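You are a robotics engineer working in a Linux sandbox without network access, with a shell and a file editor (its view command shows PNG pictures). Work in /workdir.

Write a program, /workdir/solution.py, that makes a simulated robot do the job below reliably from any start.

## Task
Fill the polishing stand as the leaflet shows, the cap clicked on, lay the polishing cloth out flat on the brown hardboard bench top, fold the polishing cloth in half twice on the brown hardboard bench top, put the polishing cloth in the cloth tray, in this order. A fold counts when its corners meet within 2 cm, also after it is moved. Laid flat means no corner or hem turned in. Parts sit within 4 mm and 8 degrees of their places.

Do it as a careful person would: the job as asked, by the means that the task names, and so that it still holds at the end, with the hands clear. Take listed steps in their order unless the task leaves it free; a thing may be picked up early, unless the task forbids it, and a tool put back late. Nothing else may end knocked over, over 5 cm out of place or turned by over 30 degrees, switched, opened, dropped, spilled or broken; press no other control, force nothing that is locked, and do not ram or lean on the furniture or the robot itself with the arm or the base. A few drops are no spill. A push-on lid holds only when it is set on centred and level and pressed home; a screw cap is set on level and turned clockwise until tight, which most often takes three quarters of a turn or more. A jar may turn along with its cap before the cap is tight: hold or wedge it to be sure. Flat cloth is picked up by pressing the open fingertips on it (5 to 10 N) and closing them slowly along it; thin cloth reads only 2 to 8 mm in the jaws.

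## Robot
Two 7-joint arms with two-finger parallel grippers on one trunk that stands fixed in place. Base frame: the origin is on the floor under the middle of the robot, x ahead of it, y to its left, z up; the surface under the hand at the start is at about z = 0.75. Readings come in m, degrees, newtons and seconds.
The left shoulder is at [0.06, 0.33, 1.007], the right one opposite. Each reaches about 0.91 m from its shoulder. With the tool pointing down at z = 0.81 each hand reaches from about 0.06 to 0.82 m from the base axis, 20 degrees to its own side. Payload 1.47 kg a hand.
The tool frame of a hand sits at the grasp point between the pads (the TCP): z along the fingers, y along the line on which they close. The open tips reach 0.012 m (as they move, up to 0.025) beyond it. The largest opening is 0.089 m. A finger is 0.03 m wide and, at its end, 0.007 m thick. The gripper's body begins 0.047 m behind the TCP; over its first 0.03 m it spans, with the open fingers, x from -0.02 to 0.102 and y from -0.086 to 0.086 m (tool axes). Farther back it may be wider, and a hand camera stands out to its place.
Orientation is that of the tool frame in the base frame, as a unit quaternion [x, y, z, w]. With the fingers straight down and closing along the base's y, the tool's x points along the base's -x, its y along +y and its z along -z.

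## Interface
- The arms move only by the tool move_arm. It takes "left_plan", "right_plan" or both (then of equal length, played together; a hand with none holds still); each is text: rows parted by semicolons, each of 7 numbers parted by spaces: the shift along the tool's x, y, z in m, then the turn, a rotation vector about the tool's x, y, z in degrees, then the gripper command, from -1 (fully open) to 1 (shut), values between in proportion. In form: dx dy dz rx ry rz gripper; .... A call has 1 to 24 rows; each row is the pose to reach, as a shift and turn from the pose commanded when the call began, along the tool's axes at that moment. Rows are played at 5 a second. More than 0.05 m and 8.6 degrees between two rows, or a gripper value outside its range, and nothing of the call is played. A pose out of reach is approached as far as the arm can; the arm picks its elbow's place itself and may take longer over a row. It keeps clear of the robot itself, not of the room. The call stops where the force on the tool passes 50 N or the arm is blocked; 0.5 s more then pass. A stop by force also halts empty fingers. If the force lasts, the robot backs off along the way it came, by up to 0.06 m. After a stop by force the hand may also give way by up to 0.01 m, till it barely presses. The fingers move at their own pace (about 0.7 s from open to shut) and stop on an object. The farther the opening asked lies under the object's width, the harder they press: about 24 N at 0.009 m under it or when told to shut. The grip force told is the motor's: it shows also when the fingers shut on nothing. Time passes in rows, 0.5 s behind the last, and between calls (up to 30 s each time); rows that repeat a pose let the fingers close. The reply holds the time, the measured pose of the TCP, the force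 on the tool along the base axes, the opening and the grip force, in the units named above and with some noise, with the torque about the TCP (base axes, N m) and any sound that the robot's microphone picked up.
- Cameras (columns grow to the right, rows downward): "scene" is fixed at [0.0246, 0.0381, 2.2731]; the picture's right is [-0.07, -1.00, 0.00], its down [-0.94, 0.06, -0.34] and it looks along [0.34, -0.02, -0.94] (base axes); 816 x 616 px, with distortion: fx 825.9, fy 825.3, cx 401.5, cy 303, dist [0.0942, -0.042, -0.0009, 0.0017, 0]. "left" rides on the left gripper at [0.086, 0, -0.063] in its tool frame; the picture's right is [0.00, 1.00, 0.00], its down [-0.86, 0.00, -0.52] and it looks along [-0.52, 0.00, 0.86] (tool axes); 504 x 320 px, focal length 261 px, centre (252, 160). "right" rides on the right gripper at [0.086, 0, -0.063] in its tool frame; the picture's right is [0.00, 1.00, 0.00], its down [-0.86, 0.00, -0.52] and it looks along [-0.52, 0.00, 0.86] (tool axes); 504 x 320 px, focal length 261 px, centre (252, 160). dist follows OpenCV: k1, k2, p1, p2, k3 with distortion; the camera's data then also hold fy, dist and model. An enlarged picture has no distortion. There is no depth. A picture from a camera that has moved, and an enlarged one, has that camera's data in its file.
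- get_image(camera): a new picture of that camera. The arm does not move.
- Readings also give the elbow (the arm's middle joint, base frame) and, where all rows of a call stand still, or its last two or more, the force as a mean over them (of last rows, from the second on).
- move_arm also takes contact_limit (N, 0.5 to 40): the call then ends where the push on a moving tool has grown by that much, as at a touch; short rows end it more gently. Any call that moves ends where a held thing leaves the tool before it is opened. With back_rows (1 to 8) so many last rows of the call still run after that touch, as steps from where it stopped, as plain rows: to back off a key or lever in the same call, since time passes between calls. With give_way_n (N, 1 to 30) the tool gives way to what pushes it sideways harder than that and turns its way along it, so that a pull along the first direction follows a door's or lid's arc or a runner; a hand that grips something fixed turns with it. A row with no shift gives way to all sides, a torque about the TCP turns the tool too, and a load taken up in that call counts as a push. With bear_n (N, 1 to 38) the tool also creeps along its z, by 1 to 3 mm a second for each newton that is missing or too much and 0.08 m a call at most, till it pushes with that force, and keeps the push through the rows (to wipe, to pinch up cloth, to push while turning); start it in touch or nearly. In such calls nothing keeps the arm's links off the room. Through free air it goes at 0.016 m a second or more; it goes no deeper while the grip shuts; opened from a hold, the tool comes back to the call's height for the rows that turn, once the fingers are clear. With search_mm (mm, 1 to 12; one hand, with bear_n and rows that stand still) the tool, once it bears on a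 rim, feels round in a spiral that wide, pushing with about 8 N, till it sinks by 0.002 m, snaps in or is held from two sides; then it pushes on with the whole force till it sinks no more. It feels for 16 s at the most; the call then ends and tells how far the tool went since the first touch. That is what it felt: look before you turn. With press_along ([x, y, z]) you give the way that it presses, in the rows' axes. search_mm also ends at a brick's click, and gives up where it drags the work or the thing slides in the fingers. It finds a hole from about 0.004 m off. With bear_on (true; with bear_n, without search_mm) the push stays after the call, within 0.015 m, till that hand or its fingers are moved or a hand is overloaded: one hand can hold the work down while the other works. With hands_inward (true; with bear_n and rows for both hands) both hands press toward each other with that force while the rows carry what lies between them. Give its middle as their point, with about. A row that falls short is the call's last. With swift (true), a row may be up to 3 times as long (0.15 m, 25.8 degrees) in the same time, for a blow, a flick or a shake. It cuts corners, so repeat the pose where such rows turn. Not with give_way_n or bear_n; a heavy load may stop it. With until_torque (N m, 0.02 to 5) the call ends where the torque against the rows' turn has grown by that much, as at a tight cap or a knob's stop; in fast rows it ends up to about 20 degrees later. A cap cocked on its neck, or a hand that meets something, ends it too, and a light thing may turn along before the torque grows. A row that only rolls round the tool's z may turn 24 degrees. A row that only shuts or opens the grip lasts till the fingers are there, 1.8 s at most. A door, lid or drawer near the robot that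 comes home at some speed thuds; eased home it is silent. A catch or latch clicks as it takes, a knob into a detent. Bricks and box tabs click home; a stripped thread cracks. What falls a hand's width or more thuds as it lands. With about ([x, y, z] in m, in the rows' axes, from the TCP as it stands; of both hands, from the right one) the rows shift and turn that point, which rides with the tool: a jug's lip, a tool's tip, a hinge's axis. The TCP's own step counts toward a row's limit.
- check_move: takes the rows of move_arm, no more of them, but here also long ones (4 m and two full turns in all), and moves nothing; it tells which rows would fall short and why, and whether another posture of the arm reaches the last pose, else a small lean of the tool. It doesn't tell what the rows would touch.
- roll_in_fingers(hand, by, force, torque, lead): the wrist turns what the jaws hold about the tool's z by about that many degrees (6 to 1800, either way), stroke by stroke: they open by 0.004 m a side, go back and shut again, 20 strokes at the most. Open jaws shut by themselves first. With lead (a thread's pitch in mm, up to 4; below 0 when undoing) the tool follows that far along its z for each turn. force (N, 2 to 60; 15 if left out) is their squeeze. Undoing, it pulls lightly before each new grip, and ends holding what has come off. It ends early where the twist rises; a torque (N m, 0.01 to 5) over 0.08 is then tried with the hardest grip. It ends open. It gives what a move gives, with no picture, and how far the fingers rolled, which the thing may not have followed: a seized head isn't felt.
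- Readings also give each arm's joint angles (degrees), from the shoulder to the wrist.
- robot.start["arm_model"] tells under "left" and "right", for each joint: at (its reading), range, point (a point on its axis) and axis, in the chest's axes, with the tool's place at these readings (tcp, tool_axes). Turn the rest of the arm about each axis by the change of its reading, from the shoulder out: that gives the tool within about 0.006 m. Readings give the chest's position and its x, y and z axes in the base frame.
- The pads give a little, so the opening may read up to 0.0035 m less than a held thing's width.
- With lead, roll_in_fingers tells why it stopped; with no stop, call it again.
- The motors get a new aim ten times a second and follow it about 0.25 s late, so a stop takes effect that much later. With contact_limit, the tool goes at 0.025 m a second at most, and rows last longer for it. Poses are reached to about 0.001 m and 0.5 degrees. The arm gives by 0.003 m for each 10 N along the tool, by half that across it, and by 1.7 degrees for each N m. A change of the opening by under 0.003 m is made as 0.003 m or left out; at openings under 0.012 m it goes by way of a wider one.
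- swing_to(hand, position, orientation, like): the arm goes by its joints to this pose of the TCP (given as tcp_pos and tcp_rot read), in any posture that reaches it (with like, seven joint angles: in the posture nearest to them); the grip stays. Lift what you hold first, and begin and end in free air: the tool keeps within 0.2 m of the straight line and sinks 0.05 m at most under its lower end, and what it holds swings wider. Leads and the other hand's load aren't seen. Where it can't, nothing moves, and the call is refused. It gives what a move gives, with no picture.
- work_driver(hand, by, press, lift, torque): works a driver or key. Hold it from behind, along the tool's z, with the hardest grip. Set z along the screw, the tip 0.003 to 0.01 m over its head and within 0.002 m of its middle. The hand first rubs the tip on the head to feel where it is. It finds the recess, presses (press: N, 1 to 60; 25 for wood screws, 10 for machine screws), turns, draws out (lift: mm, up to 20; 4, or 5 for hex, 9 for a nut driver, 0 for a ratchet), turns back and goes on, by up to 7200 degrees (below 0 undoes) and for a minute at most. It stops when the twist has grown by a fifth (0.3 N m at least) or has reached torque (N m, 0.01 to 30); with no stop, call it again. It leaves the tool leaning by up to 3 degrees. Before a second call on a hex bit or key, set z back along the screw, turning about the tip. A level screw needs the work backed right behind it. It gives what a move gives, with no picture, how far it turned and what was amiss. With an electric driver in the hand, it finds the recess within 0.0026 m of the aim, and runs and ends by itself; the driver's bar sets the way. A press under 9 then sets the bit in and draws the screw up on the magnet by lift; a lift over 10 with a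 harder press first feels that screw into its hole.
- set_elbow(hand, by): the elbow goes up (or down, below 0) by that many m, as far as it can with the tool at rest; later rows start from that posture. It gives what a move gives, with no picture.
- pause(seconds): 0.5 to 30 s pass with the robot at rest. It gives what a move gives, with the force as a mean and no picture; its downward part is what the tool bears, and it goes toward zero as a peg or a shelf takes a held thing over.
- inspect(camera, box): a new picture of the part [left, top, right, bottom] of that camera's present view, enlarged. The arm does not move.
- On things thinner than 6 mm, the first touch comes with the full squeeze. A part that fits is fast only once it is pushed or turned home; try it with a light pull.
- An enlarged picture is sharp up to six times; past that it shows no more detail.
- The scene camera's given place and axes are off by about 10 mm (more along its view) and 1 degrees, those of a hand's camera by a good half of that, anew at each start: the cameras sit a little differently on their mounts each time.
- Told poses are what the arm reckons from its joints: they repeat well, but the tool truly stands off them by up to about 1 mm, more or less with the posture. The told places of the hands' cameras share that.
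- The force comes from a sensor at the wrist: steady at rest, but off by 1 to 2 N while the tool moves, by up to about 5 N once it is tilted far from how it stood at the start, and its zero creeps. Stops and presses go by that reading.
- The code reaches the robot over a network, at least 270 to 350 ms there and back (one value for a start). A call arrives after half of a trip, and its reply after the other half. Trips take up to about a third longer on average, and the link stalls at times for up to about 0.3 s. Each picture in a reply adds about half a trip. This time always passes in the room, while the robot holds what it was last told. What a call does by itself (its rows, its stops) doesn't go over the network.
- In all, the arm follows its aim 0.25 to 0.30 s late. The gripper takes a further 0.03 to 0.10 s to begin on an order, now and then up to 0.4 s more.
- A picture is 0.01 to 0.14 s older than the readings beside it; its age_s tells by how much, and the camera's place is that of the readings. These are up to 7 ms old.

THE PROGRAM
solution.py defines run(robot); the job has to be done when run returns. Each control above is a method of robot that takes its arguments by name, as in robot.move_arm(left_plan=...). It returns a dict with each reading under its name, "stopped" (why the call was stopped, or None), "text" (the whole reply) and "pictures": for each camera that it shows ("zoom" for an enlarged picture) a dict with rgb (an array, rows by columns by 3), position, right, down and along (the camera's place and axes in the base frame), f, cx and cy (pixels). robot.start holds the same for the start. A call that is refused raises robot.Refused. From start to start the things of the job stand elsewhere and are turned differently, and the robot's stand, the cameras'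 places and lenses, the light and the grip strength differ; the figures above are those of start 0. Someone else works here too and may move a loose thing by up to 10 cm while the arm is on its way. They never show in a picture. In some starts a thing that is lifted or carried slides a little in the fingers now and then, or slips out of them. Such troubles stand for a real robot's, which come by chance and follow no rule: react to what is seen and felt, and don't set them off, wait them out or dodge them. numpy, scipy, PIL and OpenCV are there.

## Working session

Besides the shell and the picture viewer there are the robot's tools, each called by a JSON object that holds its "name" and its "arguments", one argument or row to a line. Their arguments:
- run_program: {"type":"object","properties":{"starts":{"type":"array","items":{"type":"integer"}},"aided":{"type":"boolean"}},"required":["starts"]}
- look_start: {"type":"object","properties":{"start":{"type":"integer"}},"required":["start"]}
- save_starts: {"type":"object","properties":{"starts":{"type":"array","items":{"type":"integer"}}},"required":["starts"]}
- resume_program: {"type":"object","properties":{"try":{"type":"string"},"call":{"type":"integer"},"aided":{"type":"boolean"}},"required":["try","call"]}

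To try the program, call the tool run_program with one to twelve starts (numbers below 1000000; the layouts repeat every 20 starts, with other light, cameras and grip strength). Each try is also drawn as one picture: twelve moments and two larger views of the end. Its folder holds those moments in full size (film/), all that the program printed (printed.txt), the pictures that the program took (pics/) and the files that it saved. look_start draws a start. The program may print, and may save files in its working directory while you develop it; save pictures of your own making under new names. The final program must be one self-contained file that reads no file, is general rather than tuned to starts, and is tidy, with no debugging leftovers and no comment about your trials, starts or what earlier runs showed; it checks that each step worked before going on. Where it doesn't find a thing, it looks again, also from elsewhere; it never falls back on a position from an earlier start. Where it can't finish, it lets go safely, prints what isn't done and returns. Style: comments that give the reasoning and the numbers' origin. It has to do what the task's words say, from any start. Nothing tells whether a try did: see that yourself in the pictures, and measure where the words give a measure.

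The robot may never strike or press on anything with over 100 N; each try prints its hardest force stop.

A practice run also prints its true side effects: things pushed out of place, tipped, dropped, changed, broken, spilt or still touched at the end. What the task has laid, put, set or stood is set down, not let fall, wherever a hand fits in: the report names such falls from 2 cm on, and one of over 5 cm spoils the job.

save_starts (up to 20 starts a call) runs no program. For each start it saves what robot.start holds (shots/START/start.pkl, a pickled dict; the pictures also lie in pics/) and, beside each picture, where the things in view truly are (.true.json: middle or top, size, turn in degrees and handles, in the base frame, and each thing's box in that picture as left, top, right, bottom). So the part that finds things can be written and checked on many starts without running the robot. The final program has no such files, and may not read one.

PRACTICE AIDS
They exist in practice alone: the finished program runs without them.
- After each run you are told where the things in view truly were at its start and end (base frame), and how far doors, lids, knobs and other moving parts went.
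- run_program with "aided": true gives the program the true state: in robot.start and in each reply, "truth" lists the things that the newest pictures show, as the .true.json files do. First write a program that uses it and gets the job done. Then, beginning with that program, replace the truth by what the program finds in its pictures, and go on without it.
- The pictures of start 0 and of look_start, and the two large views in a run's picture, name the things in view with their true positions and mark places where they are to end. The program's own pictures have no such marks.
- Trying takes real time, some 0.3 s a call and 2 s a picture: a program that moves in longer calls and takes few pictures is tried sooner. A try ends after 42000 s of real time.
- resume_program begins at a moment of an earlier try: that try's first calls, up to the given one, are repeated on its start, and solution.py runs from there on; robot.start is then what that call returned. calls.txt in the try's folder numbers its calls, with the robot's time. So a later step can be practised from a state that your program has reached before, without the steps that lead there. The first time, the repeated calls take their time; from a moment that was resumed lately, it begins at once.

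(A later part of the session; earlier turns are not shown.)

```bash
cd /workdir && cat src/74_fold.py src/76_stow.py
```

```text
# ----------------------------------------------------------------------------
# Folding the cloth
# ----------------------------------------------------------------------------

LAY_FOLDED = [(0.23, 0.165, 0), (0.23, 0.145, 0), (0.15, 0.11, 0), (0.03, 0.035, 0), (0.0, 0.016, 0)]     # like LAY_OPEN


class Fold:
    """How a fold is made.

    opening, force: of the pinch; bias: how far beyond the middle line it is made; and for each
    hand, insets: of the fingers' outer edge from the cloth's, leans: of the wrist, away from the cloth.
    """

    def __init__(self, opening, force, bias, insets, leans):
        self.opening, self.force, self.bias, self.insets, self.leans = opening, force, bias, insets, leans
        self.lay, self.release = LAY_FOLDED, [(0.015, 0.0, 0.03), (0.03, -0.012, None), (0.07, -0.012, None)]


# Laid toward the robot, the upper half takes the inner bend and comes out about 0.017 m longer; each
# millimetre of bias takes two off that. The first fold leaves the lower hem 0.009 m proud, because a
# pinch from above holds only the upper of two layers, while the lower one carries the upper with it.
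ANY_LEAN = (0, 3, -3, 7, -7, 12, -12, 18, -18)
FIRST = Fold(0.05, PRESS, 0.014, (0.004, 0.004), (ANY_LEAN, ANY_LEAN))
SECOND = Fold(0.05, PRESS, 0.007, (0.0, 0.006), ((24, 20, 28), (12, 6, 18, 0)))


class Folder:
    """Folds by pinching both ends of a middle line, lifting so that the halves hang, and laying them to one side."""

    def __init__(self, place):
        self.place, self.hands, self.rig = place, place.hands, place.rig

    def grips(self, outline, fold):
        """The ways to take the middle line that runs from right to left, the easiest first."""
        middles = (outline.quad + np.roll(outline.quad, -1, axis=0)) / 2
        k = max(range(4), key=lambda k: unit(middles[k] - middles[k - 2])[1])
        along = unit(middles[k] - middles[k - 2])
        middle = (middles[k] + middles[k - 2]) / 2 - fold.bias * left_of(along)
        hands = []
        edges = np.roll(outline.quad, -1, axis=0) - outline.quad
        for arm, out, edge, inset, leans in zip(self.rig.arms, (along, -along), (-edges[k], edges[k - 2]), fold.insets, fold.leans):
            xy = middle + out * (outline.extent(middle, out, fold.opening + 0.014) - inset - FINGER_HALF)
            hands.append([])
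            # The fingers close along the edge, which lays its halves on each other even if the cloth lies
            # a little skew. The camera is on the outer side or over the cloth.
            for inward, (rank, lean) in itertools.product((-1, 1), enumerate(leans)):
                yaw = heading(edge) - 90 * inward * np.sign(out[1])
                if self.hands.pitch_for(arm, xy, yaw, fold.opening, [inward * lean]) is not None:
                    hands[-1].append((rank + abs(yaw - arm.azimuth(xy)) / 40, xy + out * FINGER_HALF * (1 - direction(lean)[0]),
                                      yaw, inward * lean))
        for left, right in sorted(itertools.product(*hands), key=lambda pair: pair[0][0] + pair[1][0]):
            _, spots, yaws, pitches = zip(left, right)
            yield Stance.on(*spots, yaws).but(pitches=pitches)

    def plan(self, outline, fold):
        """The grip and the stances that lay the cloth down; None if there is no way."""
        for grip in itertools.islice(self.grips(outline, fold), 60):
            last = grip.turned(-grip.angle, self.place.site - 0.06 * X)
            start = self.place.run_up(last, -X, fold.lay[0][0])
            lay = [last.but(middle=last.middle + min(far, start) * X, height=height, trail=trail)
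                   for far, height, trail in fold.lay]
            lay = blended([grip.but(height=0.17), lay[0]], 3) + lay[1:]
            if start > 0.15 and self.hands.can_take(grip, fold.opening) and self.hands.allows(lay):
                log("  fold angle %.0f to 0 start %.3f" % (grip.angle, start), grip.yaws, grip.pitches, *grip.spots)  #D
                return grip, lay
        log("  no way to fold")  #D
        return None

    def fold(self, outline, fold):
        """One attempt at a fold, whose crease then faces the robot; False if the cloth has to lie otherwise for it."""
        hands, plan = self.hands, self.plan(outline, fold)
        if plan is None:
            return False
        grip, lay = plan
        spots = self.place.poise(outline, grip, fold.opening)
        if not spots:
            hands.withdraw(self.rig.arms)
            return True
        hands.pinch(spots, fold.force)
        if hands.hold():
            hands.glide([grip.but(height=0.03), grip.but(height=0.06)], 0.012)
            log("   lifted", *[arm.width for arm in self.rig.arms])  #D
        if not hands.hold():
            hands.unpinch(fold.opening)
            return True
        hands.glide([grip.but(height=0.17)], 0.015)
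        half = hands.stretch(2 * grip.half + 0.008)
        stop = hands.glide([stance.but(half=half) for stance in lay], 0.018)
        log("   laid", stop, *[arm.width for arm in self.rig.arms])  #D
        # The trailing fingers stay while the grip opens, then push the standing crease over as they leave.
        hands.shift({arm: [(at(-back * X, up), opening) for back, up, opening in fold.release] for arm in self.rig.arms}, 0.01)
        hands.withdraw(self.rig.arms)
        return True
# ----------------------------------------------------------------------------
# Putting the cloth in the tray
# ----------------------------------------------------------------------------

SCOOP_LEAN = 25         # degrees: one finger goes under the crease, the other comes down on top
SCOOP_OPENING = 0.05
ALL_LAYERS = 0.0045     # four layers read 6 mm and more


class Stower:
    """Takes the folded cloth by its last crease, which holds all layers, and tows it over the tray's wall."""

    def __init__(self, place):
        self.place, self.hands, self.rig, self.z = place, place.hands, place.rig, place.z
        self.arm = place.right

    def pose(self, xy, yaw, height, lean, spin, opening):
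        """The tool's pose with the inner edge of its lower fingertip at a place, and the wrist toward `yaw`."""
        R = turn(at(direction(yaw + 90), 0), lean) @ tool(yaw + spin)
        lower = R[:, 1] * np.sign(R[:2, 1] @ direction(yaw))
        tip = at(xy, self.z + height + 0.007 * math.sin(math.radians(lean)))
        return tip - lower * opening / 2 - tip_reach(opening) * R[:, 2], R

    def trail(self, start, yaw):
        """Places, headings, heights and leans for fingertips that tow the cloth into the tray, as a car tows a trailer."""
        tray = self.place.tray.T
        centre = tray[:2, 3]
        axis = max((direction(heading(tray[:, 0]) + 90 * k) for k in range(4)), key=lambda axis: axis @ (centre - start))
        goal = centre + 0.062 * axis
        gate = centre - min(0.16, 0.7 * (centre - start) @ axis) * axis
        share = np.linspace(0, 1, 200)[:, None]
        handles = [start, start + 0.05 * direction(yaw), gate, gate, goal]
        path = sum(math.comb(4, k) * share ** k * (1 - share) ** (4 - k) * handle for k, handle in enumerate(handles))
        axle, way, gone = start - 0.11 * direction(yaw), [], 0.0
        for before, xy in zip(path, path[1:]):
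            axle, gone = xy + 0.11 * unit(axle - xy), gone + np.linalg.norm(xy - before)
            left = np.linalg.norm(goal - xy)
            # The hand straightens up at the end, or its links would come down on the far wall.
            way.append((xy, heading(xy - axle), min(0.075, 0.004 + 1.2 * gone, TRAY_FLOOR + 0.006 + 0.6 * left),
                        min(SCOOP_LEAN, 10 + 200 * left)))
        return way[3::8] + way[-1:]

    def stow(self, outline, crease):
        """One attempt; False if it has left the cloth where it was.

        `crease` is about the direction from the cloth's middle to its last crease.
        """
        rig, arm, hands = self.rig, self.arm, self.hands
        middle, out, _, _ = outline.axes(crease)
        edge = middle + out * outline.extent(middle, out, 2 * FINGER_HALF, 100)
        before, under = edge + 0.008 * out, edge - 0.012 * out
        way = self.trail(under, heading(out))
        spin = min((90, -90), key=lambda spin: max(abs(wrap(yaw + spin - arm.azimuth(xy))) for xy, yaw, *_ in way))

        def pose(xy, height, opening=SCOOP_OPENING):
            return *self.pose(xy, heading(out), height, SCOOP_LEAN, spin, opening), opening

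        rig.park(self.place.left)
        rig.travel({arm: pose(before, 0.06)}, self.z + CROSSING, ROW_STEP)
        if not self.place.in_place(outline, {arm: edge}):
            return False
        rig.go(arm, *pose(before, 0.008), step=0.01)
        rig.go(arm, *pose(before, -0.004), step=0.002, contact_limit=2)
        height = arm.p[2] - pose(before, 0)[0][2] + 0.0006
        rig.follow({arm: [pose(before, height), pose(under, height)]}, 0.008, onward=True)
        rig.follow({arm: [pose(under, height, opening) for opening in np.linspace(SCOOP_OPENING, 0.01, 7)[1:]]
                    + [(*pose(under, height, 0.008)[:2], 0.0)] * 2}, onward=True)
        log("  scoop h %.1f w %.1f" % (1000 * height, 1000 * arm.width))  #D
        held = arm.width > ALL_LAYERS
        if held:
            stop = rig.follow({arm: [(*self.pose(*point, spin, 0.006), 0.0) for point in way]}, 0.012, onward=True)
            log("  trailed", stop, arm.width)  #D
        hands.shift({arm: [(at(0.008 * direction(heading(-arm.R[:, 2])), 0), 0.022)] * 2}, 0.005)
        hands.withdraw([arm])
        return held
```

```bash
cd /workdir && cat src/10_motion.py
```

```text
import copy
import itertools
import math
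import re
from functools import cached_property

import cv2
import numpy as np
from scipy import ndimage, optimize, spatial
from scipy.spatial.transform import Rotation

# ----------------------------------------------------------------------------
# Motion
# ----------------------------------------------------------------------------

OPEN = 0.089            # largest opening of a gripper, m
FINGER_HALF = 0.015     # half a finger's width
ROW_STEP = 0.048        # just under the 0.05 m that a row may travel
ROW_TURN = 8.3          # just under the 8.6 degrees that a row may turn
MAX_ROWS = 24
CAMERA_LEAN = 31.1      # a hand camera looks this many degrees off the fingers
STRAIGHT = 40           # with the elbow bent by fewer degrees the arm is as good as straight
SHORT = "an arm fell short"
X, Y = np.eye(2)
UP = np.array([0.0, 0.0, 1.0])


class Trouble(Exception):
    """A step did not work; the message says which."""


def tip_reach(opening):
    """How far the fingertips stand beyond the TCP.

    The fingers ride on 0.055 m links, which gives the 0.012 m (open) to
    0.025 m that the robot's description states.
    """
    return math.sqrt(0.055 ** 2 - (opening / 2 - 0.009) ** 2) - 0.030


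def finger_boxes(opening):
    """The fingers as boxes (low, high) in the tool frame, measured from a side view.

    A finger is 0.007 m thick over its last 0.011 m and 0.012 m up to 0.04 m
    from its tip; above that its links flare outward.
    """
    tip, half, boxes = tip_reach(opening), opening / 2, []
    for low, high, inner, outer in ((0.0, 0.011, 0.0, 0.007), (0.011, 0.040, 0.0, 0.012),
                                    (0.040, 0.047, -0.004, 0.021), (0.047, 0.054, -0.008, 0.033),
                                    (0.054, 0.075, -0.008, 0.048)):
        for side in (-1, 1):
            y = sorted((side * (half + inner), side * (half + outer)))
            boxes.append(([-0.016, y[0], tip - high], [0.016, y[1], tip - low]))
    return boxes


def hand_boxes(opening):
    """Fingers with their links, palm, camera and wrist as boxes, from the description and side views."""
    links = min(opening / 2 + 0.048, 0.086)
    return finger_boxes(opening) + [([-0.022, -links, -0.11], [0.022, links, -0.05]),
                                    ([-0.02, -0.05, -0.077], [0.05, 0.05, -0.047]),
                                    ([0.05, -0.045, -0.115], [0.105, 0.045, -0.047]),
                                    ([-0.05, -0.055, -0.25], [0.055, 0.055, -0.077])]


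def clearance(boxes, p, R, points):
    """The least distance from boxes that ride with the tool to points in the room."""
    local = (points - p) @ R
    local = local[np.abs(local[:, :2]).max(axis=1) < 0.14]
    if not len(local):
        return 0.03
    return min(np.linalg.norm(np.maximum(np.maximum(low - local, local - high), 0), axis=1).min()
               for low, high in boxes)


def lowest(boxes, p, R):
    """The height of the lowest corner of boxes that ride with the tool."""
    return p[2] + min(np.minimum(R[2] * low, R[2] * high).sum() for low, high in boxes)


def box_corners(low, high):
    return np.array(list(itertools.product(*zip(low, high))), float)


def wrap(angle, period=360.0):
    """The equivalent of an angle in degrees that lies nearest to zero."""
    return (angle + period / 2) % period - period / 2


def heading(v):
    return math.degrees(math.atan2(v[1], v[0]))


def direction(angle):
    return np.array([math.cos(math.radians(angle)), math.sin(math.radians(angle))])


def left_of(v):
    return np.array([-v[1], v[0]])


def spun(v, angle):
    return v[0] * direction(angle) + v[1] * direction(angle + 90)


def at(xy, z):
    return np.array([xy[0], xy[1], z], float)


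def unit(v):
    return np.asarray(v, float) / max(np.linalg.norm(v), 1e-12)


def turn(axis, degrees):
    return Rotation.from_rotvec(unit(axis) * math.radians(degrees)).as_matrix()


def tool(yaw, pitch=0.0, roll=0.0):
    """Tool axes with the fingers down and the camera on the side `yaw`.

    A positive pitch swings the fingertips toward the camera's side, so that
    the camera looks straight down at CAMERA_LEAN; roll swings them along y.
    """
    c, s = direction(yaw)
    down = np.array([[c, s, 0.0], [s, -c, 0.0], [0.0, 0.0, -1.0]])
    return down @ turn([0, 1, 0], pitch) @ turn([1, 0, 0], roll)


def frame(p, R=None):
    T = np.eye(4)
    T[:3, 3] = p
    if R is not None:
        T[:3, :3] = R
    return T


def split(T):
    return T[:3, 3], T[:3, :3]


def moved(T, points):
    return np.asarray(points, float) @ T[:3, :3].T + T[:3, 3]


def rotvec(matrix):
    return np.degrees(Rotation.from_matrix(matrix).as_rotvec())


class Arm:
    """What is known of one arm: its last readings and its kinematics."""

    def __init__(self, name, model, chest):
        self.name = name
        self.model = model
        self.chest = chest
        self.shoulder = (chest + model["point"][0])[:2]
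        self.limits = np.array(model["range"])
        self.grip = OPEN                   # the opening last asked for
        self.mount = np.zeros(6)           # correction of the camera's told pose
        self.bench = None                  # the bench's colour in this camera

    def read(self, reply):
        key = self.name + "_"
        if key + "tcp_pos" not in reply:
            return
        self.p = np.array(reply[key + "tcp_pos"], float)
        self.R = Rotation.from_quat(reply[key + "tcp_rot"]).as_matrix()
        self.force = np.array(reply[key + "wrist_force"], float)
        self.width = float(reply[key + "width"])
        self.joints = np.array(reply[key + "joint angles"], float)

    @property
    def pose(self):
        return frame(self.p, self.R)

    @property
    def tip(self):
        return self.p + tip_reach(self.width) * self.R[:, 2]

    def azimuth(self, xy):
        return heading(np.asarray(xy)[:2] - self.shoulder)

    def twist(self, p, R):
        """How far the camera's side is turned from the outward direction; the last joint ends near 180."""
        return wrap(heading(R[:, 0]) - self.azimuth(p))

    def reaches(self, p, R):
        return abs(self.twist(p, R)) < 150 and self.posture(p, R) is not None

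    def drawn_in(self, p, R):
        """A place on the way, drawn toward the shoulder if need be: high up the arm reaches less far."""
        out = at(p[:2] - self.shoulder, 0)
        while np.linalg.norm(out) > 0.5 and not self.bends(at(self.shoulder, p[2]) + out, R):
            out -= 0.01 * unit(out)
        return at(self.shoulder, p[2]) + out if np.linalg.norm(out) > 0.5 else p

    def bends(self, p, R):
        """Whether a pose is reached with some bend left in the elbow."""
        q = self.posture(p, R)
        return q is not None and q[3] > STRAIGHT

    def leaning(self, tip, R, opening=0.0, most=60):
        """The pose that brings the fingertips to `tip`, leaning from R no more than reach calls for."""
        axis = at(direction(self.azimuth(tip) - 90), 0)
        sense = 1 if np.linalg.norm(tip[:2] - self.shoulder) > 0.4 else -1
        for lean in range(0, most + 1, 3):
            axes = turn(axis, sense * lean) @ R
            p = tip - tip_reach(opening) * axes[:, 2]
            if self.bends(p, axes):
                break
        return p, axes

    def spheres(self, p, R, opening):
        """Middles and radii of spheres that cover the arm and hand at a pose; None if it is out of reach."""
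        q = self.posture(p, R)
        if q is None:
            return None
        _, _, points, axes = self.forward(q)
        shoulder, elbow, wrist = points[1], points[3], points[4]
        forearm = wrist + axes[4] * ((elbow - wrist) @ axes[4])
        hand = moved(frame(p, R), [[0, 0, -0.25], [0, 0, -0.07], [0.05, 0, -0.09], [0.086, 0, -0.07],
                                   [0, opening / 2 + 0.02, -0.045], [0, -opening / 2 - 0.02, -0.045],
                                   [0, opening / 2, 0], [0, -opening / 2, 0]])
        links = ((shoulder, elbow, 0.07), (forearm, wrist, 0.055), (wrist, hand[0], 0.055), (hand[0], hand[1], 0.047),
                 (hand[2], hand[3], 0.033), (hand[4], hand[5], 0.028), (hand[6], hand[7], 0.019))
        return np.concatenate([np.c_[np.linspace(a, b, 8), np.full(8, radius)] for a, b, radius in links])

    def passes(self, p, R, points):
        """Whether a pose is in reach with the arm's links clear of some points."""
        if not self.reaches(p, R):
            return False
        links = self.spheres(p, R, OPEN)[:24]
        return (spatial.distance.cdist(links[:, :3], points[::7]) - links[:, 3:]).min(initial=1.0) > 0.015

    def route(self, p, R, spacing=0.09, least=1):
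        """Poses on the way to a goal that neither wind up the wrist nor graze the shoulder."""
        twists = self.twist(self.p, self.R), self.twist(p, R)
        leans = [turn(UP, -heading(axes[:, 0])) @ axes for axes in (self.R, R)]
        lean = Rotation.from_matrix(leans[0].T @ leans[1]).as_rotvec()
        # Six degrees of turn count like 0.01 m of way.
        turning = abs(twists[1] - twists[0]) + np.degrees(np.linalg.norm(lean))
        count = max(least, math.ceil(max(np.linalg.norm(p - self.p), turning / 600) / spacing))
        nearest = min(0.24, *(np.linalg.norm(end[:2] - self.shoulder) for end in (self.p, p)))
        poses = []
        for s in np.arange(1, count + 1) / count:
            place = self.p + s * (p - self.p)
            out = place[:2] - self.shoulder
            place[:2] = self.shoulder + unit(out) * max(np.linalg.norm(out), nearest)
            yaw = self.azimuth(place) + twists[0] + s * (twists[1] - twists[0])
            poses.append((place, turn(UP, yaw) @ leans[0] @ Rotation.from_rotvec(s * lean).as_matrix()))
        return poses

    def forward(self, joints):
        """Tool place and axes, and each joint's point and axis, at these angles."""
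        R, t, points, axes = np.eye(3), np.zeros(3), [], []
        for q, q0, point, axis in zip(joints, self.model["at"], self.model["point"], self.model["axis"]):
            points.append(R @ point + t + self.chest)
            axes.append(R @ unit(axis))
            step = turn(axis, q - q0)
            t = t + R @ (point - step @ point)
            R = R @ step
        return (R @ self.model["tcp"] + t + self.chest, R @ np.array(self.model["tool_axes"]).T,
                np.array(points), np.array(axes))

    def posture(self, p, R):
        """Joint angles for a pose with the elbow above the arm's plane, or None."""
        sense = np.sign(self.model["axis"][0][2])
        azimuth = self.azimuth(p)
        q = np.array([sense * azimuth, 5.0, 0.0, 100.0, 0.0, 75.0,
                      sense * wrap(azimuth - heading(R[:, 0] + 1e-3 * R[:, 2]))])
        free = [0, 1, 3, 4, 5, 6]
        for _ in range(60):
            place, axes_now, points, axes = self.forward(q)
            error = np.r_[p - place, 0.3 * np.radians(rotvec(R @ axes_now.T))]
            if np.linalg.norm(error) < 1e-3:
                inside = np.all((q > self.limits[:, 0] + 3) & (q < self.limits[:, 1] - 3))
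                return q if inside else None
            J = np.vstack([np.cross(axes, place - points).T, 0.3 * axes.T])[:, free]
            step = np.degrees(np.linalg.solve(J.T @ J + 1e-4 * np.eye(6), J.T @ error))
            q[free] += step / max(1.0, np.abs(step).max() / 20)
        return None


class Rig:
    """The robot, with moves given as poses in the base frame."""

    def __init__(self, robot):
        self.robot = robot
        start = robot.start
        chest = np.array(start["chest position"], float)
        self.left = Arm("left", start["arm_model"]["left"], chest)
        self.right = Arm("right", start["arm_model"]["right"], chest)
        self.arms = (self.left, self.right)
        self.snapped = False               # whether something has been heard to snap home
        self.note(start)

    def note(self, reply):
        self.reply = reply
        self.snapped |= "snap" in str(reply.get("heard"))
        for arm in self.arms:
            arm.read(reply)
        return reply

    def other(self, arm):
        return self.right if arm is self.left else self.left

    def play(self, plans, **options):
        """Play {arm: [(place, axes, opening), ...]} row by row.

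        Returns why it stopped, if it did, and the number of rows behind it.
        """
        count = len(next(iter(plans.values())))
        for first in range(0, count, MAX_ROWS):
            texts, done = {}, min(first + MAX_ROWS, count)
            for arm, rows in plans.items():
                texts[arm.name + "_plan"] = "; ".join(
                    " ".join("%.5f" % x for x in (*arm.R.T @ (p - arm.p), *rotvec(arm.R.T @ R), 1 - 2 * opening / OPEN))
                    for p, R, opening in rows[first:done])
            try:
                stop = self.note(self.robot.move_arm(**texts, **options))["stopped"]
            except self.robot.Refused:
                return SHORT, first
            # A hand that bears on something finds its own height.
            astray = max(np.linalg.norm((rows[done - 1][0] - arm.p)[:2 if "bear_n" in options else 3])
                         for arm, rows in plans.items())
            if not stop and astray > 0.012:
                log("   SHORT %.3f" % astray, [l for l in self.reply["text"].split("\n") if "row" in l])  #D
                stop = SHORT
            row = re.search(r"row (\d+)", self.reply["text"]) if stop else None
            done = min(first + int(row.group(1)), done) if row else done
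            for arm, rows in plans.items():
                arm.grip = rows[done - 1][2]
            if stop:
                return stop, done
        return None, count

    def rows(self, paths, step):
        """Cut {arm: [(place, axes, opening), ...]} into rows, the arms in step; None keeps what went before."""
        last = {arm: (arm.p, arm.R, arm.grip) for arm in paths}
        plans = {arm: [] for arm in paths}
        for k in range(max(len(path) for path in paths.values())):
            goal, rows = {}, 1
            for arm, path in paths.items():
                point = path[k] if k < len(path) else (None, None, None)
                goal[arm] = [old if new is None else new for old, new in zip(last[arm], point)]
                rows = max(rows, math.ceil(np.linalg.norm(goal[arm][0] - last[arm][0]) / min(step, ROW_STEP) - 1e-6),
                           math.ceil(np.linalg.norm(rotvec(last[arm][1].T @ goal[arm][1])) / (ROW_TURN - 1)))
            for arm in paths:
                (p0, R0, w0), (p1, R1, w1) = last[arm], goal[arm]
                swing = Rotation.from_matrix(R0.T @ R1).as_rotvec()
                for s in np.arange(1, rows + 1) / rows:
                    plans[arm].append((p0 + s * (p1 - p0), R0 @ Rotation.from_rotvec(s * swing).as_matrix(),
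                                       w0 + s * (w1 - w0)))
                last[arm] = goal[arm]
        return plans

    def follow(self, paths, step=0.04, onward=False, **options):
        """Move along paths; returns why that ended early, if it did.

        `step` is the length of a row, so five times it is the speed. An arm that
        has fallen behind is sent on from where it is. Cloth that settles in the
        fingers stops the robot as if it had lost its load; `onward` goes on after that too.
        """
        for _ in range(5):
            plans = self.rows(paths, step)
            stop, done = self.play(plans, **options)
            if not (stop == SHORT or onward and "left the tool" in (stop or "")):
                break
            paths = {arm: rows[min(done, len(rows) - 1):] for arm, rows in plans.items()}
        return stop

    def stay(self, arms, rows, **options):
        return self.follow({arm: [(None, None, None)] * rows for arm in arms}, **options)

    def go(self, arm, p=None, R=None, width=None, step=0.04, **options):
        return self.follow({arm: [(p, R, width)]}, step, **options)

    def travel(self, goals, height=0.0, step=0.04):
        """Rise to `height` if lower, cross over and come down to {arm: (place, axes, opening)}.

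        Returns what went amiss, if anything.
        """
        count = max(len(arm.route(p, R)) for arm, (p, R, _) in goals.items())
        paths = {}
        for arm, (p, R, width) in goals.items():
            top = max(height, min(arm.p[2], p[2]))
            paths[arm] = [(arm.drawn_in(at(place, max(place[2], top)), axes), axes, width if k else None)
                          for k, (place, axes) in enumerate([(arm.p, arm.R)] + arm.route(p, R, least=count))]
            paths[arm].append((p, None, None))
        stop = self.follow(paths, step)
        # Where an arm lags or has been loaded, a second, short move takes up the rest.
        if not stop and any(np.linalg.norm(arm.p - goal[0]) > 0.002 for arm, goal in goals.items()):
            stop = self.follow({arm: [goal] for arm, goal in goals.items()}, step)
        return stop

    def set_grip(self, arm, width, rows=1, **options):
        widths = np.linspace(arm.grip, width, rows + 1)[1:]
        return self.follow({arm: [(None, None, w) for w in widths]}, **options)

    def swing(self, arm, p, R):
        """Go by the joints into the plain elbow-up posture; False if the robot refuses."""
        like = arm.posture(p, R)
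        if like is None:
            return False
        try:
            self.note(self.robot.swing_to(hand=arm.name, position=[float(x) for x in p],
                                          orientation=[float(x) for x in Rotation.from_matrix(R).as_quat()],
                                          like=[float(x) for x in like]))
        except self.robot.Refused:
            return False
        return True

    def unwind(self, arm):
        """Rows let the elbow wander; once it is far round, swing back to the plain posture up high."""
        if abs(arm.joints[2]) > 75 or abs(arm.joints[4]) > 120:
            xy = arm.shoulder + [0.36, 0.0]
            self.travel({arm: (at(xy, 1.08), arm.R, None)}, 1.08)
            self.swing(arm, at(xy, 1.09), tool(0))

    def park(self, arm):
        """Hold a hand high up before its shoulder, out of the other's way."""
        p = at(arm.shoulder * [1, 1.35] + [0.32, 0.0], 1.08)
        if self.travel({arm: (p, tool(0), OPEN)}, p[2], ROW_STEP):
            self.swing(arm, p, tool(0))

    def views_from(self, arm, poses, height):
        views = []
        for p, R in poses:
            self.travel({arm: (p, R, OPEN)}, height, ROW_STEP)
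            views.append(self.look(arm))
        return views

    def pause(self, seconds=0.5):
        self.note(self.robot.pause(seconds=seconds))

    def look(self, arm):
        picture = self.robot.get_image(camera=arm.name)["pictures"][arm.name]
        view = View(picture, arm.mount, arm.width, arm.bench)
        if arm.bench is None:
            arm.bench = view.bench
        return view
```

```bash
cd /workdir && cat src/50_outline.py src/60_hands.py
```

```text
# ----------------------------------------------------------------------------
# The cloth as the cameras see it
# ----------------------------------------------------------------------------

SIDE = 0.312            # of the square cloth's outline when it lies flat, m
THICKNESS = 0.002


class Corner:
    """A pointed place of the outline.

    `before` and `after` are the directions of the two edges away from it, going
    anticlockwise; `flaw` tells how unlike a true corner of the cloth it is, and
    `way` how far round the outline it lies.
    """

    def __init__(self, xy, before, after, flaw, way):
        self.xy, self.before, self.after, self.flaw, self.way = xy, before, after, flaw, way
        self.inward = unit(before + after)


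class Outline:
    """The cloth's footprint: what all views agree to be yellow at the bench's level."""

    def __init__(self, views, chart, z):
        self.chart, self.views = chart, views
        points = chart.points(z + THICKNESS)
        seen = sum(view.sample(view.clear, points) for view in views)
        other = sum(view.sample((1 - view.mask("yellow")) * view.clear, points) for view in views)
        yellow = ((seen > 0.9) & (other < 0.5 * np.maximum(1, seen - 1))).astype(np.uint8)
        yellow = cv2.morphologyEx(yellow, cv2.MORPH_CLOSE, np.ones((3, 3), np.uint8))
        contours, _ = cv2.findContours(yellow, cv2.RETR_EXTERNAL, cv2.CHAIN_APPROX_NONE)
        contour = max(contours, key=cv2.contourArea, default=np.zeros((1, 1, 2), np.int32))
        self.area = cv2.contourArea(contour) * chart.cell ** 2
        self.share = self.area / SIDE ** 2
        self.mask = cv2.drawContours(np.zeros_like(yellow), [contour], -1, 1, -1)
        self.points = chart.place(contour[:, 0])
        if cv2.contourArea(self.points.astype(np.float32), True) < 0:
            self.points = self.points[::-1]
        self.length = cv2.arcLength(contour, True) * chart.cell
        self.middle = chart.low + np.array(ndimage.center_of_mass(self.mask)) * chart.cell
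        self.whole = bool(np.all(seen[cv2.dilate(self.mask, np.ones((5, 5), np.uint8)) > 0] > 0.9))

    @cached_property
    def corners(self):
        """The places where two straight edges meet at about a right angle, anticlockwise."""
        way = np.r_[0, np.cumsum(np.linalg.norm(np.diff(self.points, axis=0), axis=1))]
        points = np.array([np.interp(np.arange(0, way[-1], 0.002), way, axis) for axis in self.points.T]).T
        found = []
        for k in range(len(points)):
            sides = [points[(k + sense * np.arange(3, 19)) % len(points)] for sense in (-1, 1)]
            lines = [np.linalg.svd(side - side.mean(axis=0))[2][0] for side in sides]
            before, after = [line * np.sign(line @ (side[-1] - side[0])) for line, side in zip(lines, sides)]
            angle, xy, flaw = wrap(heading(before) - heading(after)), points[k], 99.0
            if 20 < angle < 140:
                s = np.linalg.solve(np.c_[before, -after], sides[1].mean(axis=0) - sides[0].mean(axis=0))[0]
                point = sides[0].mean(axis=0) + s * before
                bent = sum(np.std((side - point) @ left_of(line)) for side, line in zip(sides, lines))
                blunt = np.linalg.norm(point - xy)
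                xy, flaw = point if blunt < 0.005 else xy, abs(angle - 88) / 25 + bent / 0.002 + blunt / 0.004
            found.append(Corner(xy, before, after, flaw, 0.002 * k))
        least = ndimage.minimum_filter1d([corner.flaw for corner in found], 21, mode="wrap")
        return [corner for corner, best in zip(found, least) if corner.flaw == best < 99]

    @cached_property
    def quad(self):
        """The four corners that span the largest area, anticlockwise."""
        hull = cv2.approxPolyDP(cv2.convexHull((1000 * self.points).astype(np.float32)), 1.5, True)[:, 0] / 1000
        fours = hull[list(itertools.combinations(range(len(hull)), 4))] if len(hull) > 3 else self.box[None]
        a, b = fours[:, 2] - fours[:, 0], fours[:, 3] - fours[:, 1]
        areas = a[:, 0] * b[:, 1] - a[:, 1] * b[:, 0]
        best = np.abs(areas).argmax()
        quad = fours[best][::1 if areas[best] > 0 else -1].astype(float)
        # The picture blunts a corner; where its edges meet is truer.
        return np.array([next((corner.xy for corner in self.corners if np.linalg.norm(corner.xy - xy) < 0.006), xy)
                         for xy in quad])

    @property
    def sides(self):
        return np.linalg.norm(self.quad - np.roll(self.quad, -1, axis=0), axis=1)

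    @property
    def diagonals(self):
        return np.linalg.norm(self.quad[:2] - self.quad[2:], axis=1)

    @property
    def waviness(self):
        """How far the outline strays from the straight lines between its four corners."""
        quad = (1000 * self.quad).astype(np.float32)
        return max(abs(cv2.pointPolygonTest(quad, (float(x), float(y)), True)) for x, y in 1000 * self.points[::3]) / 1000

    @cached_property
    def box(self):
        """The corners of the least rectangle round the outline."""
        return cv2.boxPoints(cv2.minAreaRect((1000 * self.points).astype(np.float32))).astype(float) / 1000

    def axes(self, near):
        """Middle of that rectangle, its axis nearest to a direction, and its size along and across that."""
        u, v = sorted((self.box[1] - self.box[0], self.box[2] - self.box[1]), key=lambda e: -abs(unit(e) @ near))
        return self.box.mean(axis=0), unit(u) * np.sign(u @ near), np.linalg.norm(u), np.linalg.norm(v)

    def depth(self, xy):
        """How far inside the outline a place lies; below zero outside."""
        return cv2.pointPolygonTest((1000 * self.points).astype(np.float32), (1000.0 * xy[0], 1000.0 * xy[1]), True) / 1000

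    def gap(self, toward):
        """How far the cloth stays from the box's corner in a direction; 0 if it has a sharp corner there."""
        middle = self.box.mean(axis=0)
        apex = max(self.box, key=lambda xy: unit(xy - middle) @ direction(toward))
        tip = max(self.points, key=lambda xy: xy @ direction(toward))
        sharp = any(corner.flaw < 2.0 and np.linalg.norm(corner.xy - tip) < 0.007 for corner in self.corners)
        gap = -self.depth(apex)
        # The picture's blur and a slight curl blunt a corner by up to 8 mm.
        return 0.0 if sharp or gap < 0.008 else gap

    def is_flat(self, slack):
        """A corner turned in by as little as 15 mm bends the outline by 20; a fold takes area and length."""
        return (self.whole and self.share > 0.965 and self.waviness < slack
                and np.abs(self.sides - SIDE).max() < slack + 0.003
                and np.abs(self.diagonals - math.sqrt(2) * SIDE).max() < slack + 0.005)

    def is_folded(self, times):
        """Whether the outline is the half or the quarter of the square that folds with meeting corners give."""
        short, long = sorted(self.axes(X)[2:])
        return (self.whole and abs(self.share * 2 ** times - 1.03) < 0.09
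                and short < 0.172 and long < (0.335 if times == 1 else 0.178))

    def extent(self, origin, toward, width, percentile=50):
        """How far the cloth reaches from a point on it, measured over some width."""
        ahead, aside = (self.points - origin) @ toward, (self.points - origin) @ left_of(toward)
        ahead = ahead[(ahead > 0) & (np.abs(aside) < width / 2)]
        return np.percentile(ahead, percentile) if len(ahead) else 0.0

    def differs(self, view, xy, z):
        """The shares of the cloth and of the bare bench round a place that a new view shows otherwise."""
        offsets = np.stack(np.mgrid[-0.06:0.061:0.003, -0.06:0.061:0.003], -1)
        points = np.dstack([xy + offsets, np.full(offsets.shape[:2], z + THICKNESS)])
        was, now = self.chart.lookup(self.mask, points[..., :2]) > 0.5, view.sample(view.mask("yellow"), points) > 0.5
        seen = view.sees(points)
        return (seen & was & ~now).sum() / max(seen.sum(), 1), (seen & ~was & now).sum() / max(seen.sum(), 1)
# ----------------------------------------------------------------------------
# Two hands on the cloth
# ----------------------------------------------------------------------------

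PRESS = 7.0             # N on the open fingertips for a pinch: the middle of what the task advises
SLIDE = 3.0             # N on shut fingertips to slide the cloth: it clings to them far more than to the bench
ONE_LAYER = 0.0012      # a pinch of one layer reads 2 to 3 mm, an empty one 0
CROSSING = 0.14         # fingertips over the bench on the way: above the capped bottle
POISED = 0.075          # and before they go down: above a heap of cloth


class Stance:
    """Both hands' places as figures that can be blended without the hands crossing.

    middle: between the fingertips; height: their lowest edge's over the bench;
    angle: the turn of the line from right to left, 0 when they are side by side;
    half: half their distance; yaws and pitches: of the left and the right tool, the yaws not wrapped;
    trail: how far both wrists lean toward the robot.
    """

    def __init__(self, middle, height, angle, half, yaws, pitches=(0.0, 0.0), trail=0.0):
        self.middle, self.height, self.angle, self.half, self.trail = np.array(middle, float), height, angle, half, trail
        self.yaws, self.pitches = np.array(yaws, float), np.array(pitches, float)

    @classmethod
    def on(cls, left, right, yaws=(0.0, 0.0)):
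        return cls((left + right) / 2, 0.0, wrap(heading(left - right) - 90), np.linalg.norm(left - right) / 2, yaws)

    def but(self, **changes):
        return Stance(**{**vars(self), **changes})

    def turned(self, by, middle):
        return self.but(middle=middle, angle=self.angle + by, yaws=self.yaws + by)

    def toward(self, other, share):
        return Stance(**{name: value + share * (vars(other)[name] - value) for name, value in vars(self).items()})

    @property
    def spots(self):
        return [self.middle + side * self.half * direction(self.angle + 90) for side in (1, -1)]


def blended(stances, count=4):
    return [a.toward(b, (k + 1) / count) for a, b in zip(stances, stances[1:]) for k in range(count)]


class Hands:
    """The moves that all work on the cloth is made of."""

    def __init__(self, rig, bench, obstacles):
        self.rig, self.bench, self.z = rig, bench, bench.z
        self.arms = rig.arms
        self.obstacles = obstacles

    def poses(self, stance, opening=0.0):
        heights = self.z + stance.height + FINGER_HALF * np.abs(np.sin(np.radians(stance.pitches)))
        trail = turn(at(direction(stance.angle - 90), 0), stance.trail)
        return {arm: arm.leaning(at(xy, z), trail @ tool(yaw, pitch), opening)
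                for arm, xy, z, yaw, pitch in zip(self.arms, stance.spots, heights, stance.yaws, stance.pitches)}

    def room(self, p, R, opening):
        return clearance(hand_boxes(opening), p, R, self.obstacles)

    def pitch_for(self, arm, xy, yaw, opening, pitches=(0, 6, -6, 12, -12, 18, -18)):
        """The first pitch with which a hand can press both fingertips on a spot, or None.

        Only pitch keeps the two tips level, so no other lean will do for a pinch.
        """
        across = direction(yaw + 90) * (opening / 2 + 0.007)
        if abs(yaw - arm.azimuth(xy)) > 150 or self.bench.margin([xy + across, xy - across]) < 0.008:
            return None
        for pitch in pitches:
            R = tool(yaw, pitch)
            p = at(xy, self.z) - tip_reach(opening) * R[:, 2]
            if min(self.room(p, R, opening), self.room(p + 0.03 * UP, R, opening)) > 0.006 and arm.bends(p, R):
                return pitch
        return None

    def allows(self, stances, opening=0.0):
        """Whether the hands can take these stances, clear of each other and of all that stands about."""
        if any(abs(yaw - arm.azimuth(xy)) > 152 for stance in stances
               for arm, xy, yaw in zip(self.arms, stance.spots, stance.yaws)):
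            return False
        for stance in stances:
            poses = self.poses(stance, opening)
            left, right = [arm.spheres(p, R, opening) for arm, (p, R) in poses.items()]
            if left is None or right is None or any(self.room(p, R, opening) < 0.004 for p, R in poses.values()):
                return False
            if (spatial.distance.cdist(left[:, :3], right[:, :3]) - left[:, 3:] - right[:, 3]).min() < 0.012:
                return False
        return True

    def approach(self, grip):
        """The way from side by side to just over a grip; the hands turn before they close in."""
        wide = grip.but(height=CROSSING, half=max(grip.half, 0.13))
        return blended([Stance(grip.middle, 0.25, 0.0, 0.15, (0, 0)), wide], 3) + [
            grip.but(height=CROSSING - 0.02), grip.but(height=POISED)]

    def can_take(self, grip, opening=0.0):
        return self.allows([grip] + self.approach(grip)[::-1], opening)

    def glide(self, stances, step=0.03, opening=None):
        ways = [self.poses(stance, opening or 0.0) for stance in stances]
        return self.rig.follow({arm: [(*poses[arm], opening) for poses in ways] for arm in self.arms}, step, onward=True)

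    def shift(self, moves, step=0.015, **options):
        """Move {arm: [(shift, opening), ...]} from where the hands are, without turning."""
        return self.rig.follow({arm: [(arm.p + shift, None, opening) for shift, opening in way]
                                for arm, way in moves.items()}, step, onward=True, **options)

    def land(self, spots, force):
        """Bring the fingertips down on {arm: xy} and let them bear; False if they meet something hard first."""
        moves = {}
        for arm, xy in spots.items():
            sink = lowest(finger_boxes(arm.width), arm.p, arm.R) - self.z - 0.012
            # The last 0.01 m go along the fingers.
            moves[arm] = [(at(xy - arm.tip[:2] + 0.01 * arm.R[:2, 2] / arm.R[2, 2], -sink), None)]
        stop = self.shift(moves, 0.01)
        if stop or any(np.linalg.norm(arm.force) > 12 for arm in spots):
            log("   no landing", stop, *[arm.force for arm in spots])  #D
            return False
        self.rig.stay(spots, 6, onward=True, bear_n=force)
        return True

    def slide(self, stances, step=0.014):
        """Move bearing fingertips through stances; where a hand leans, its lowest edge keeps its height."""
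        fingers, ways = finger_boxes(0.0), [self.poses(stance) for stance in stances]
        paths = {}
        for arm in self.arms:
            level = lowest(fingers, arm.p, arm.R)
            paths[arm] = [(at(p, level - lowest(fingers, at(p, 0), R)), R, None) for p, R in (way[arm] for way in ways)]
        return self.rig.follow(paths, step, onward=True, bear_n=SLIDE)

    def pinch(self, spots, force=PRESS):
        """Press the open fingertips on {arm: xy} and close them slowly; returns the hands that hold cloth."""
        if not self.land(spots, force):
            return []
        log("   landed", *["%s h %.1f F %.0f" % (a.name[0], 1000 * (a.tip[2] - self.z), a.force[2]) for a in spots])  #D
        self.rig.follow({arm: [(None, None, opening) for opening in np.linspace(arm.grip, 0, 7)[1:]] for arm in spots},
                        onward=True, bear_n=force)
        log("   pinch", *["%s w %.1f" % (a.name[0], a.width * 1000) for a in spots])  #D
        return [arm for arm in spots if arm.width > ONE_LAYER]

    def hold(self, least=ONE_LAYER):
        return all(arm.width > least for arm in self.arms)

    def unpinch(self, opening):
        """Undo a pinch: open again while pressing, which draws the pleat out."""
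        if self.land({arm: arm.tip[:2] for arm in self.arms}, SLIDE):
            self.rig.follow({arm: [(None, None, w) for w in np.linspace(arm.grip, opening, 7)[1:]] for arm in self.arms},
                            onward=True, bear_n=PRESS)
        self.withdraw(self.arms, opening)

    def withdraw(self, arms, opening=None):
        """Open, if asked to, and draw the fingers out upward."""
        if opening is not None and any(arm.grip < opening - 0.003 for arm in arms):
            self.shift({arm: [(0.003 * UP, (arm.grip + opening) / 2)] + [(0.004 * UP, opening)] * 2 for arm in arms})
        paths = {}
        for arm in arms:
            back = arm.p - 0.03 * arm.R[:, 2]
            paths[arm] = [(back, None, None), (arm.drawn_in(back + 0.05 * UP, arm.R), None, None)]
        self.rig.follow(paths, 0.02, onward=True)

    def stretch(self, most):
        """Draw the hands apart until the cloth between them is taut; returns half their distance."""
        left, right = self.arms
        apart = unit(at(left.p - right.p, 0))
        for _ in range(4):
            gap, pull = np.linalg.norm(left.tip - right.tip), (right.force - left.force) @ apart / 2
            # The wrists' force readings are good to about a newton.
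            if gap > most - 0.002 or pull > 1.25:
                break
            self.shift({left: [(apart * (most - gap) / 2, None)], right: [(apart * (gap - most) / 2, None)]},
                       0.004, contact_limit=1.5)
        gap, pull = np.linalg.norm(left.tip - right.tip), (right.force - left.force) @ apart / 2
        log("   taut at %.0f pull %.1f w %.1f %.1f" % (1000 * gap, pull, 1000 * left.width, 1000 * right.width))  #D
        # Each newton of pull has stretched cloth and arms by about a millimetre.
        return (gap - 0.001 * max(pull, 0)) / 2
```

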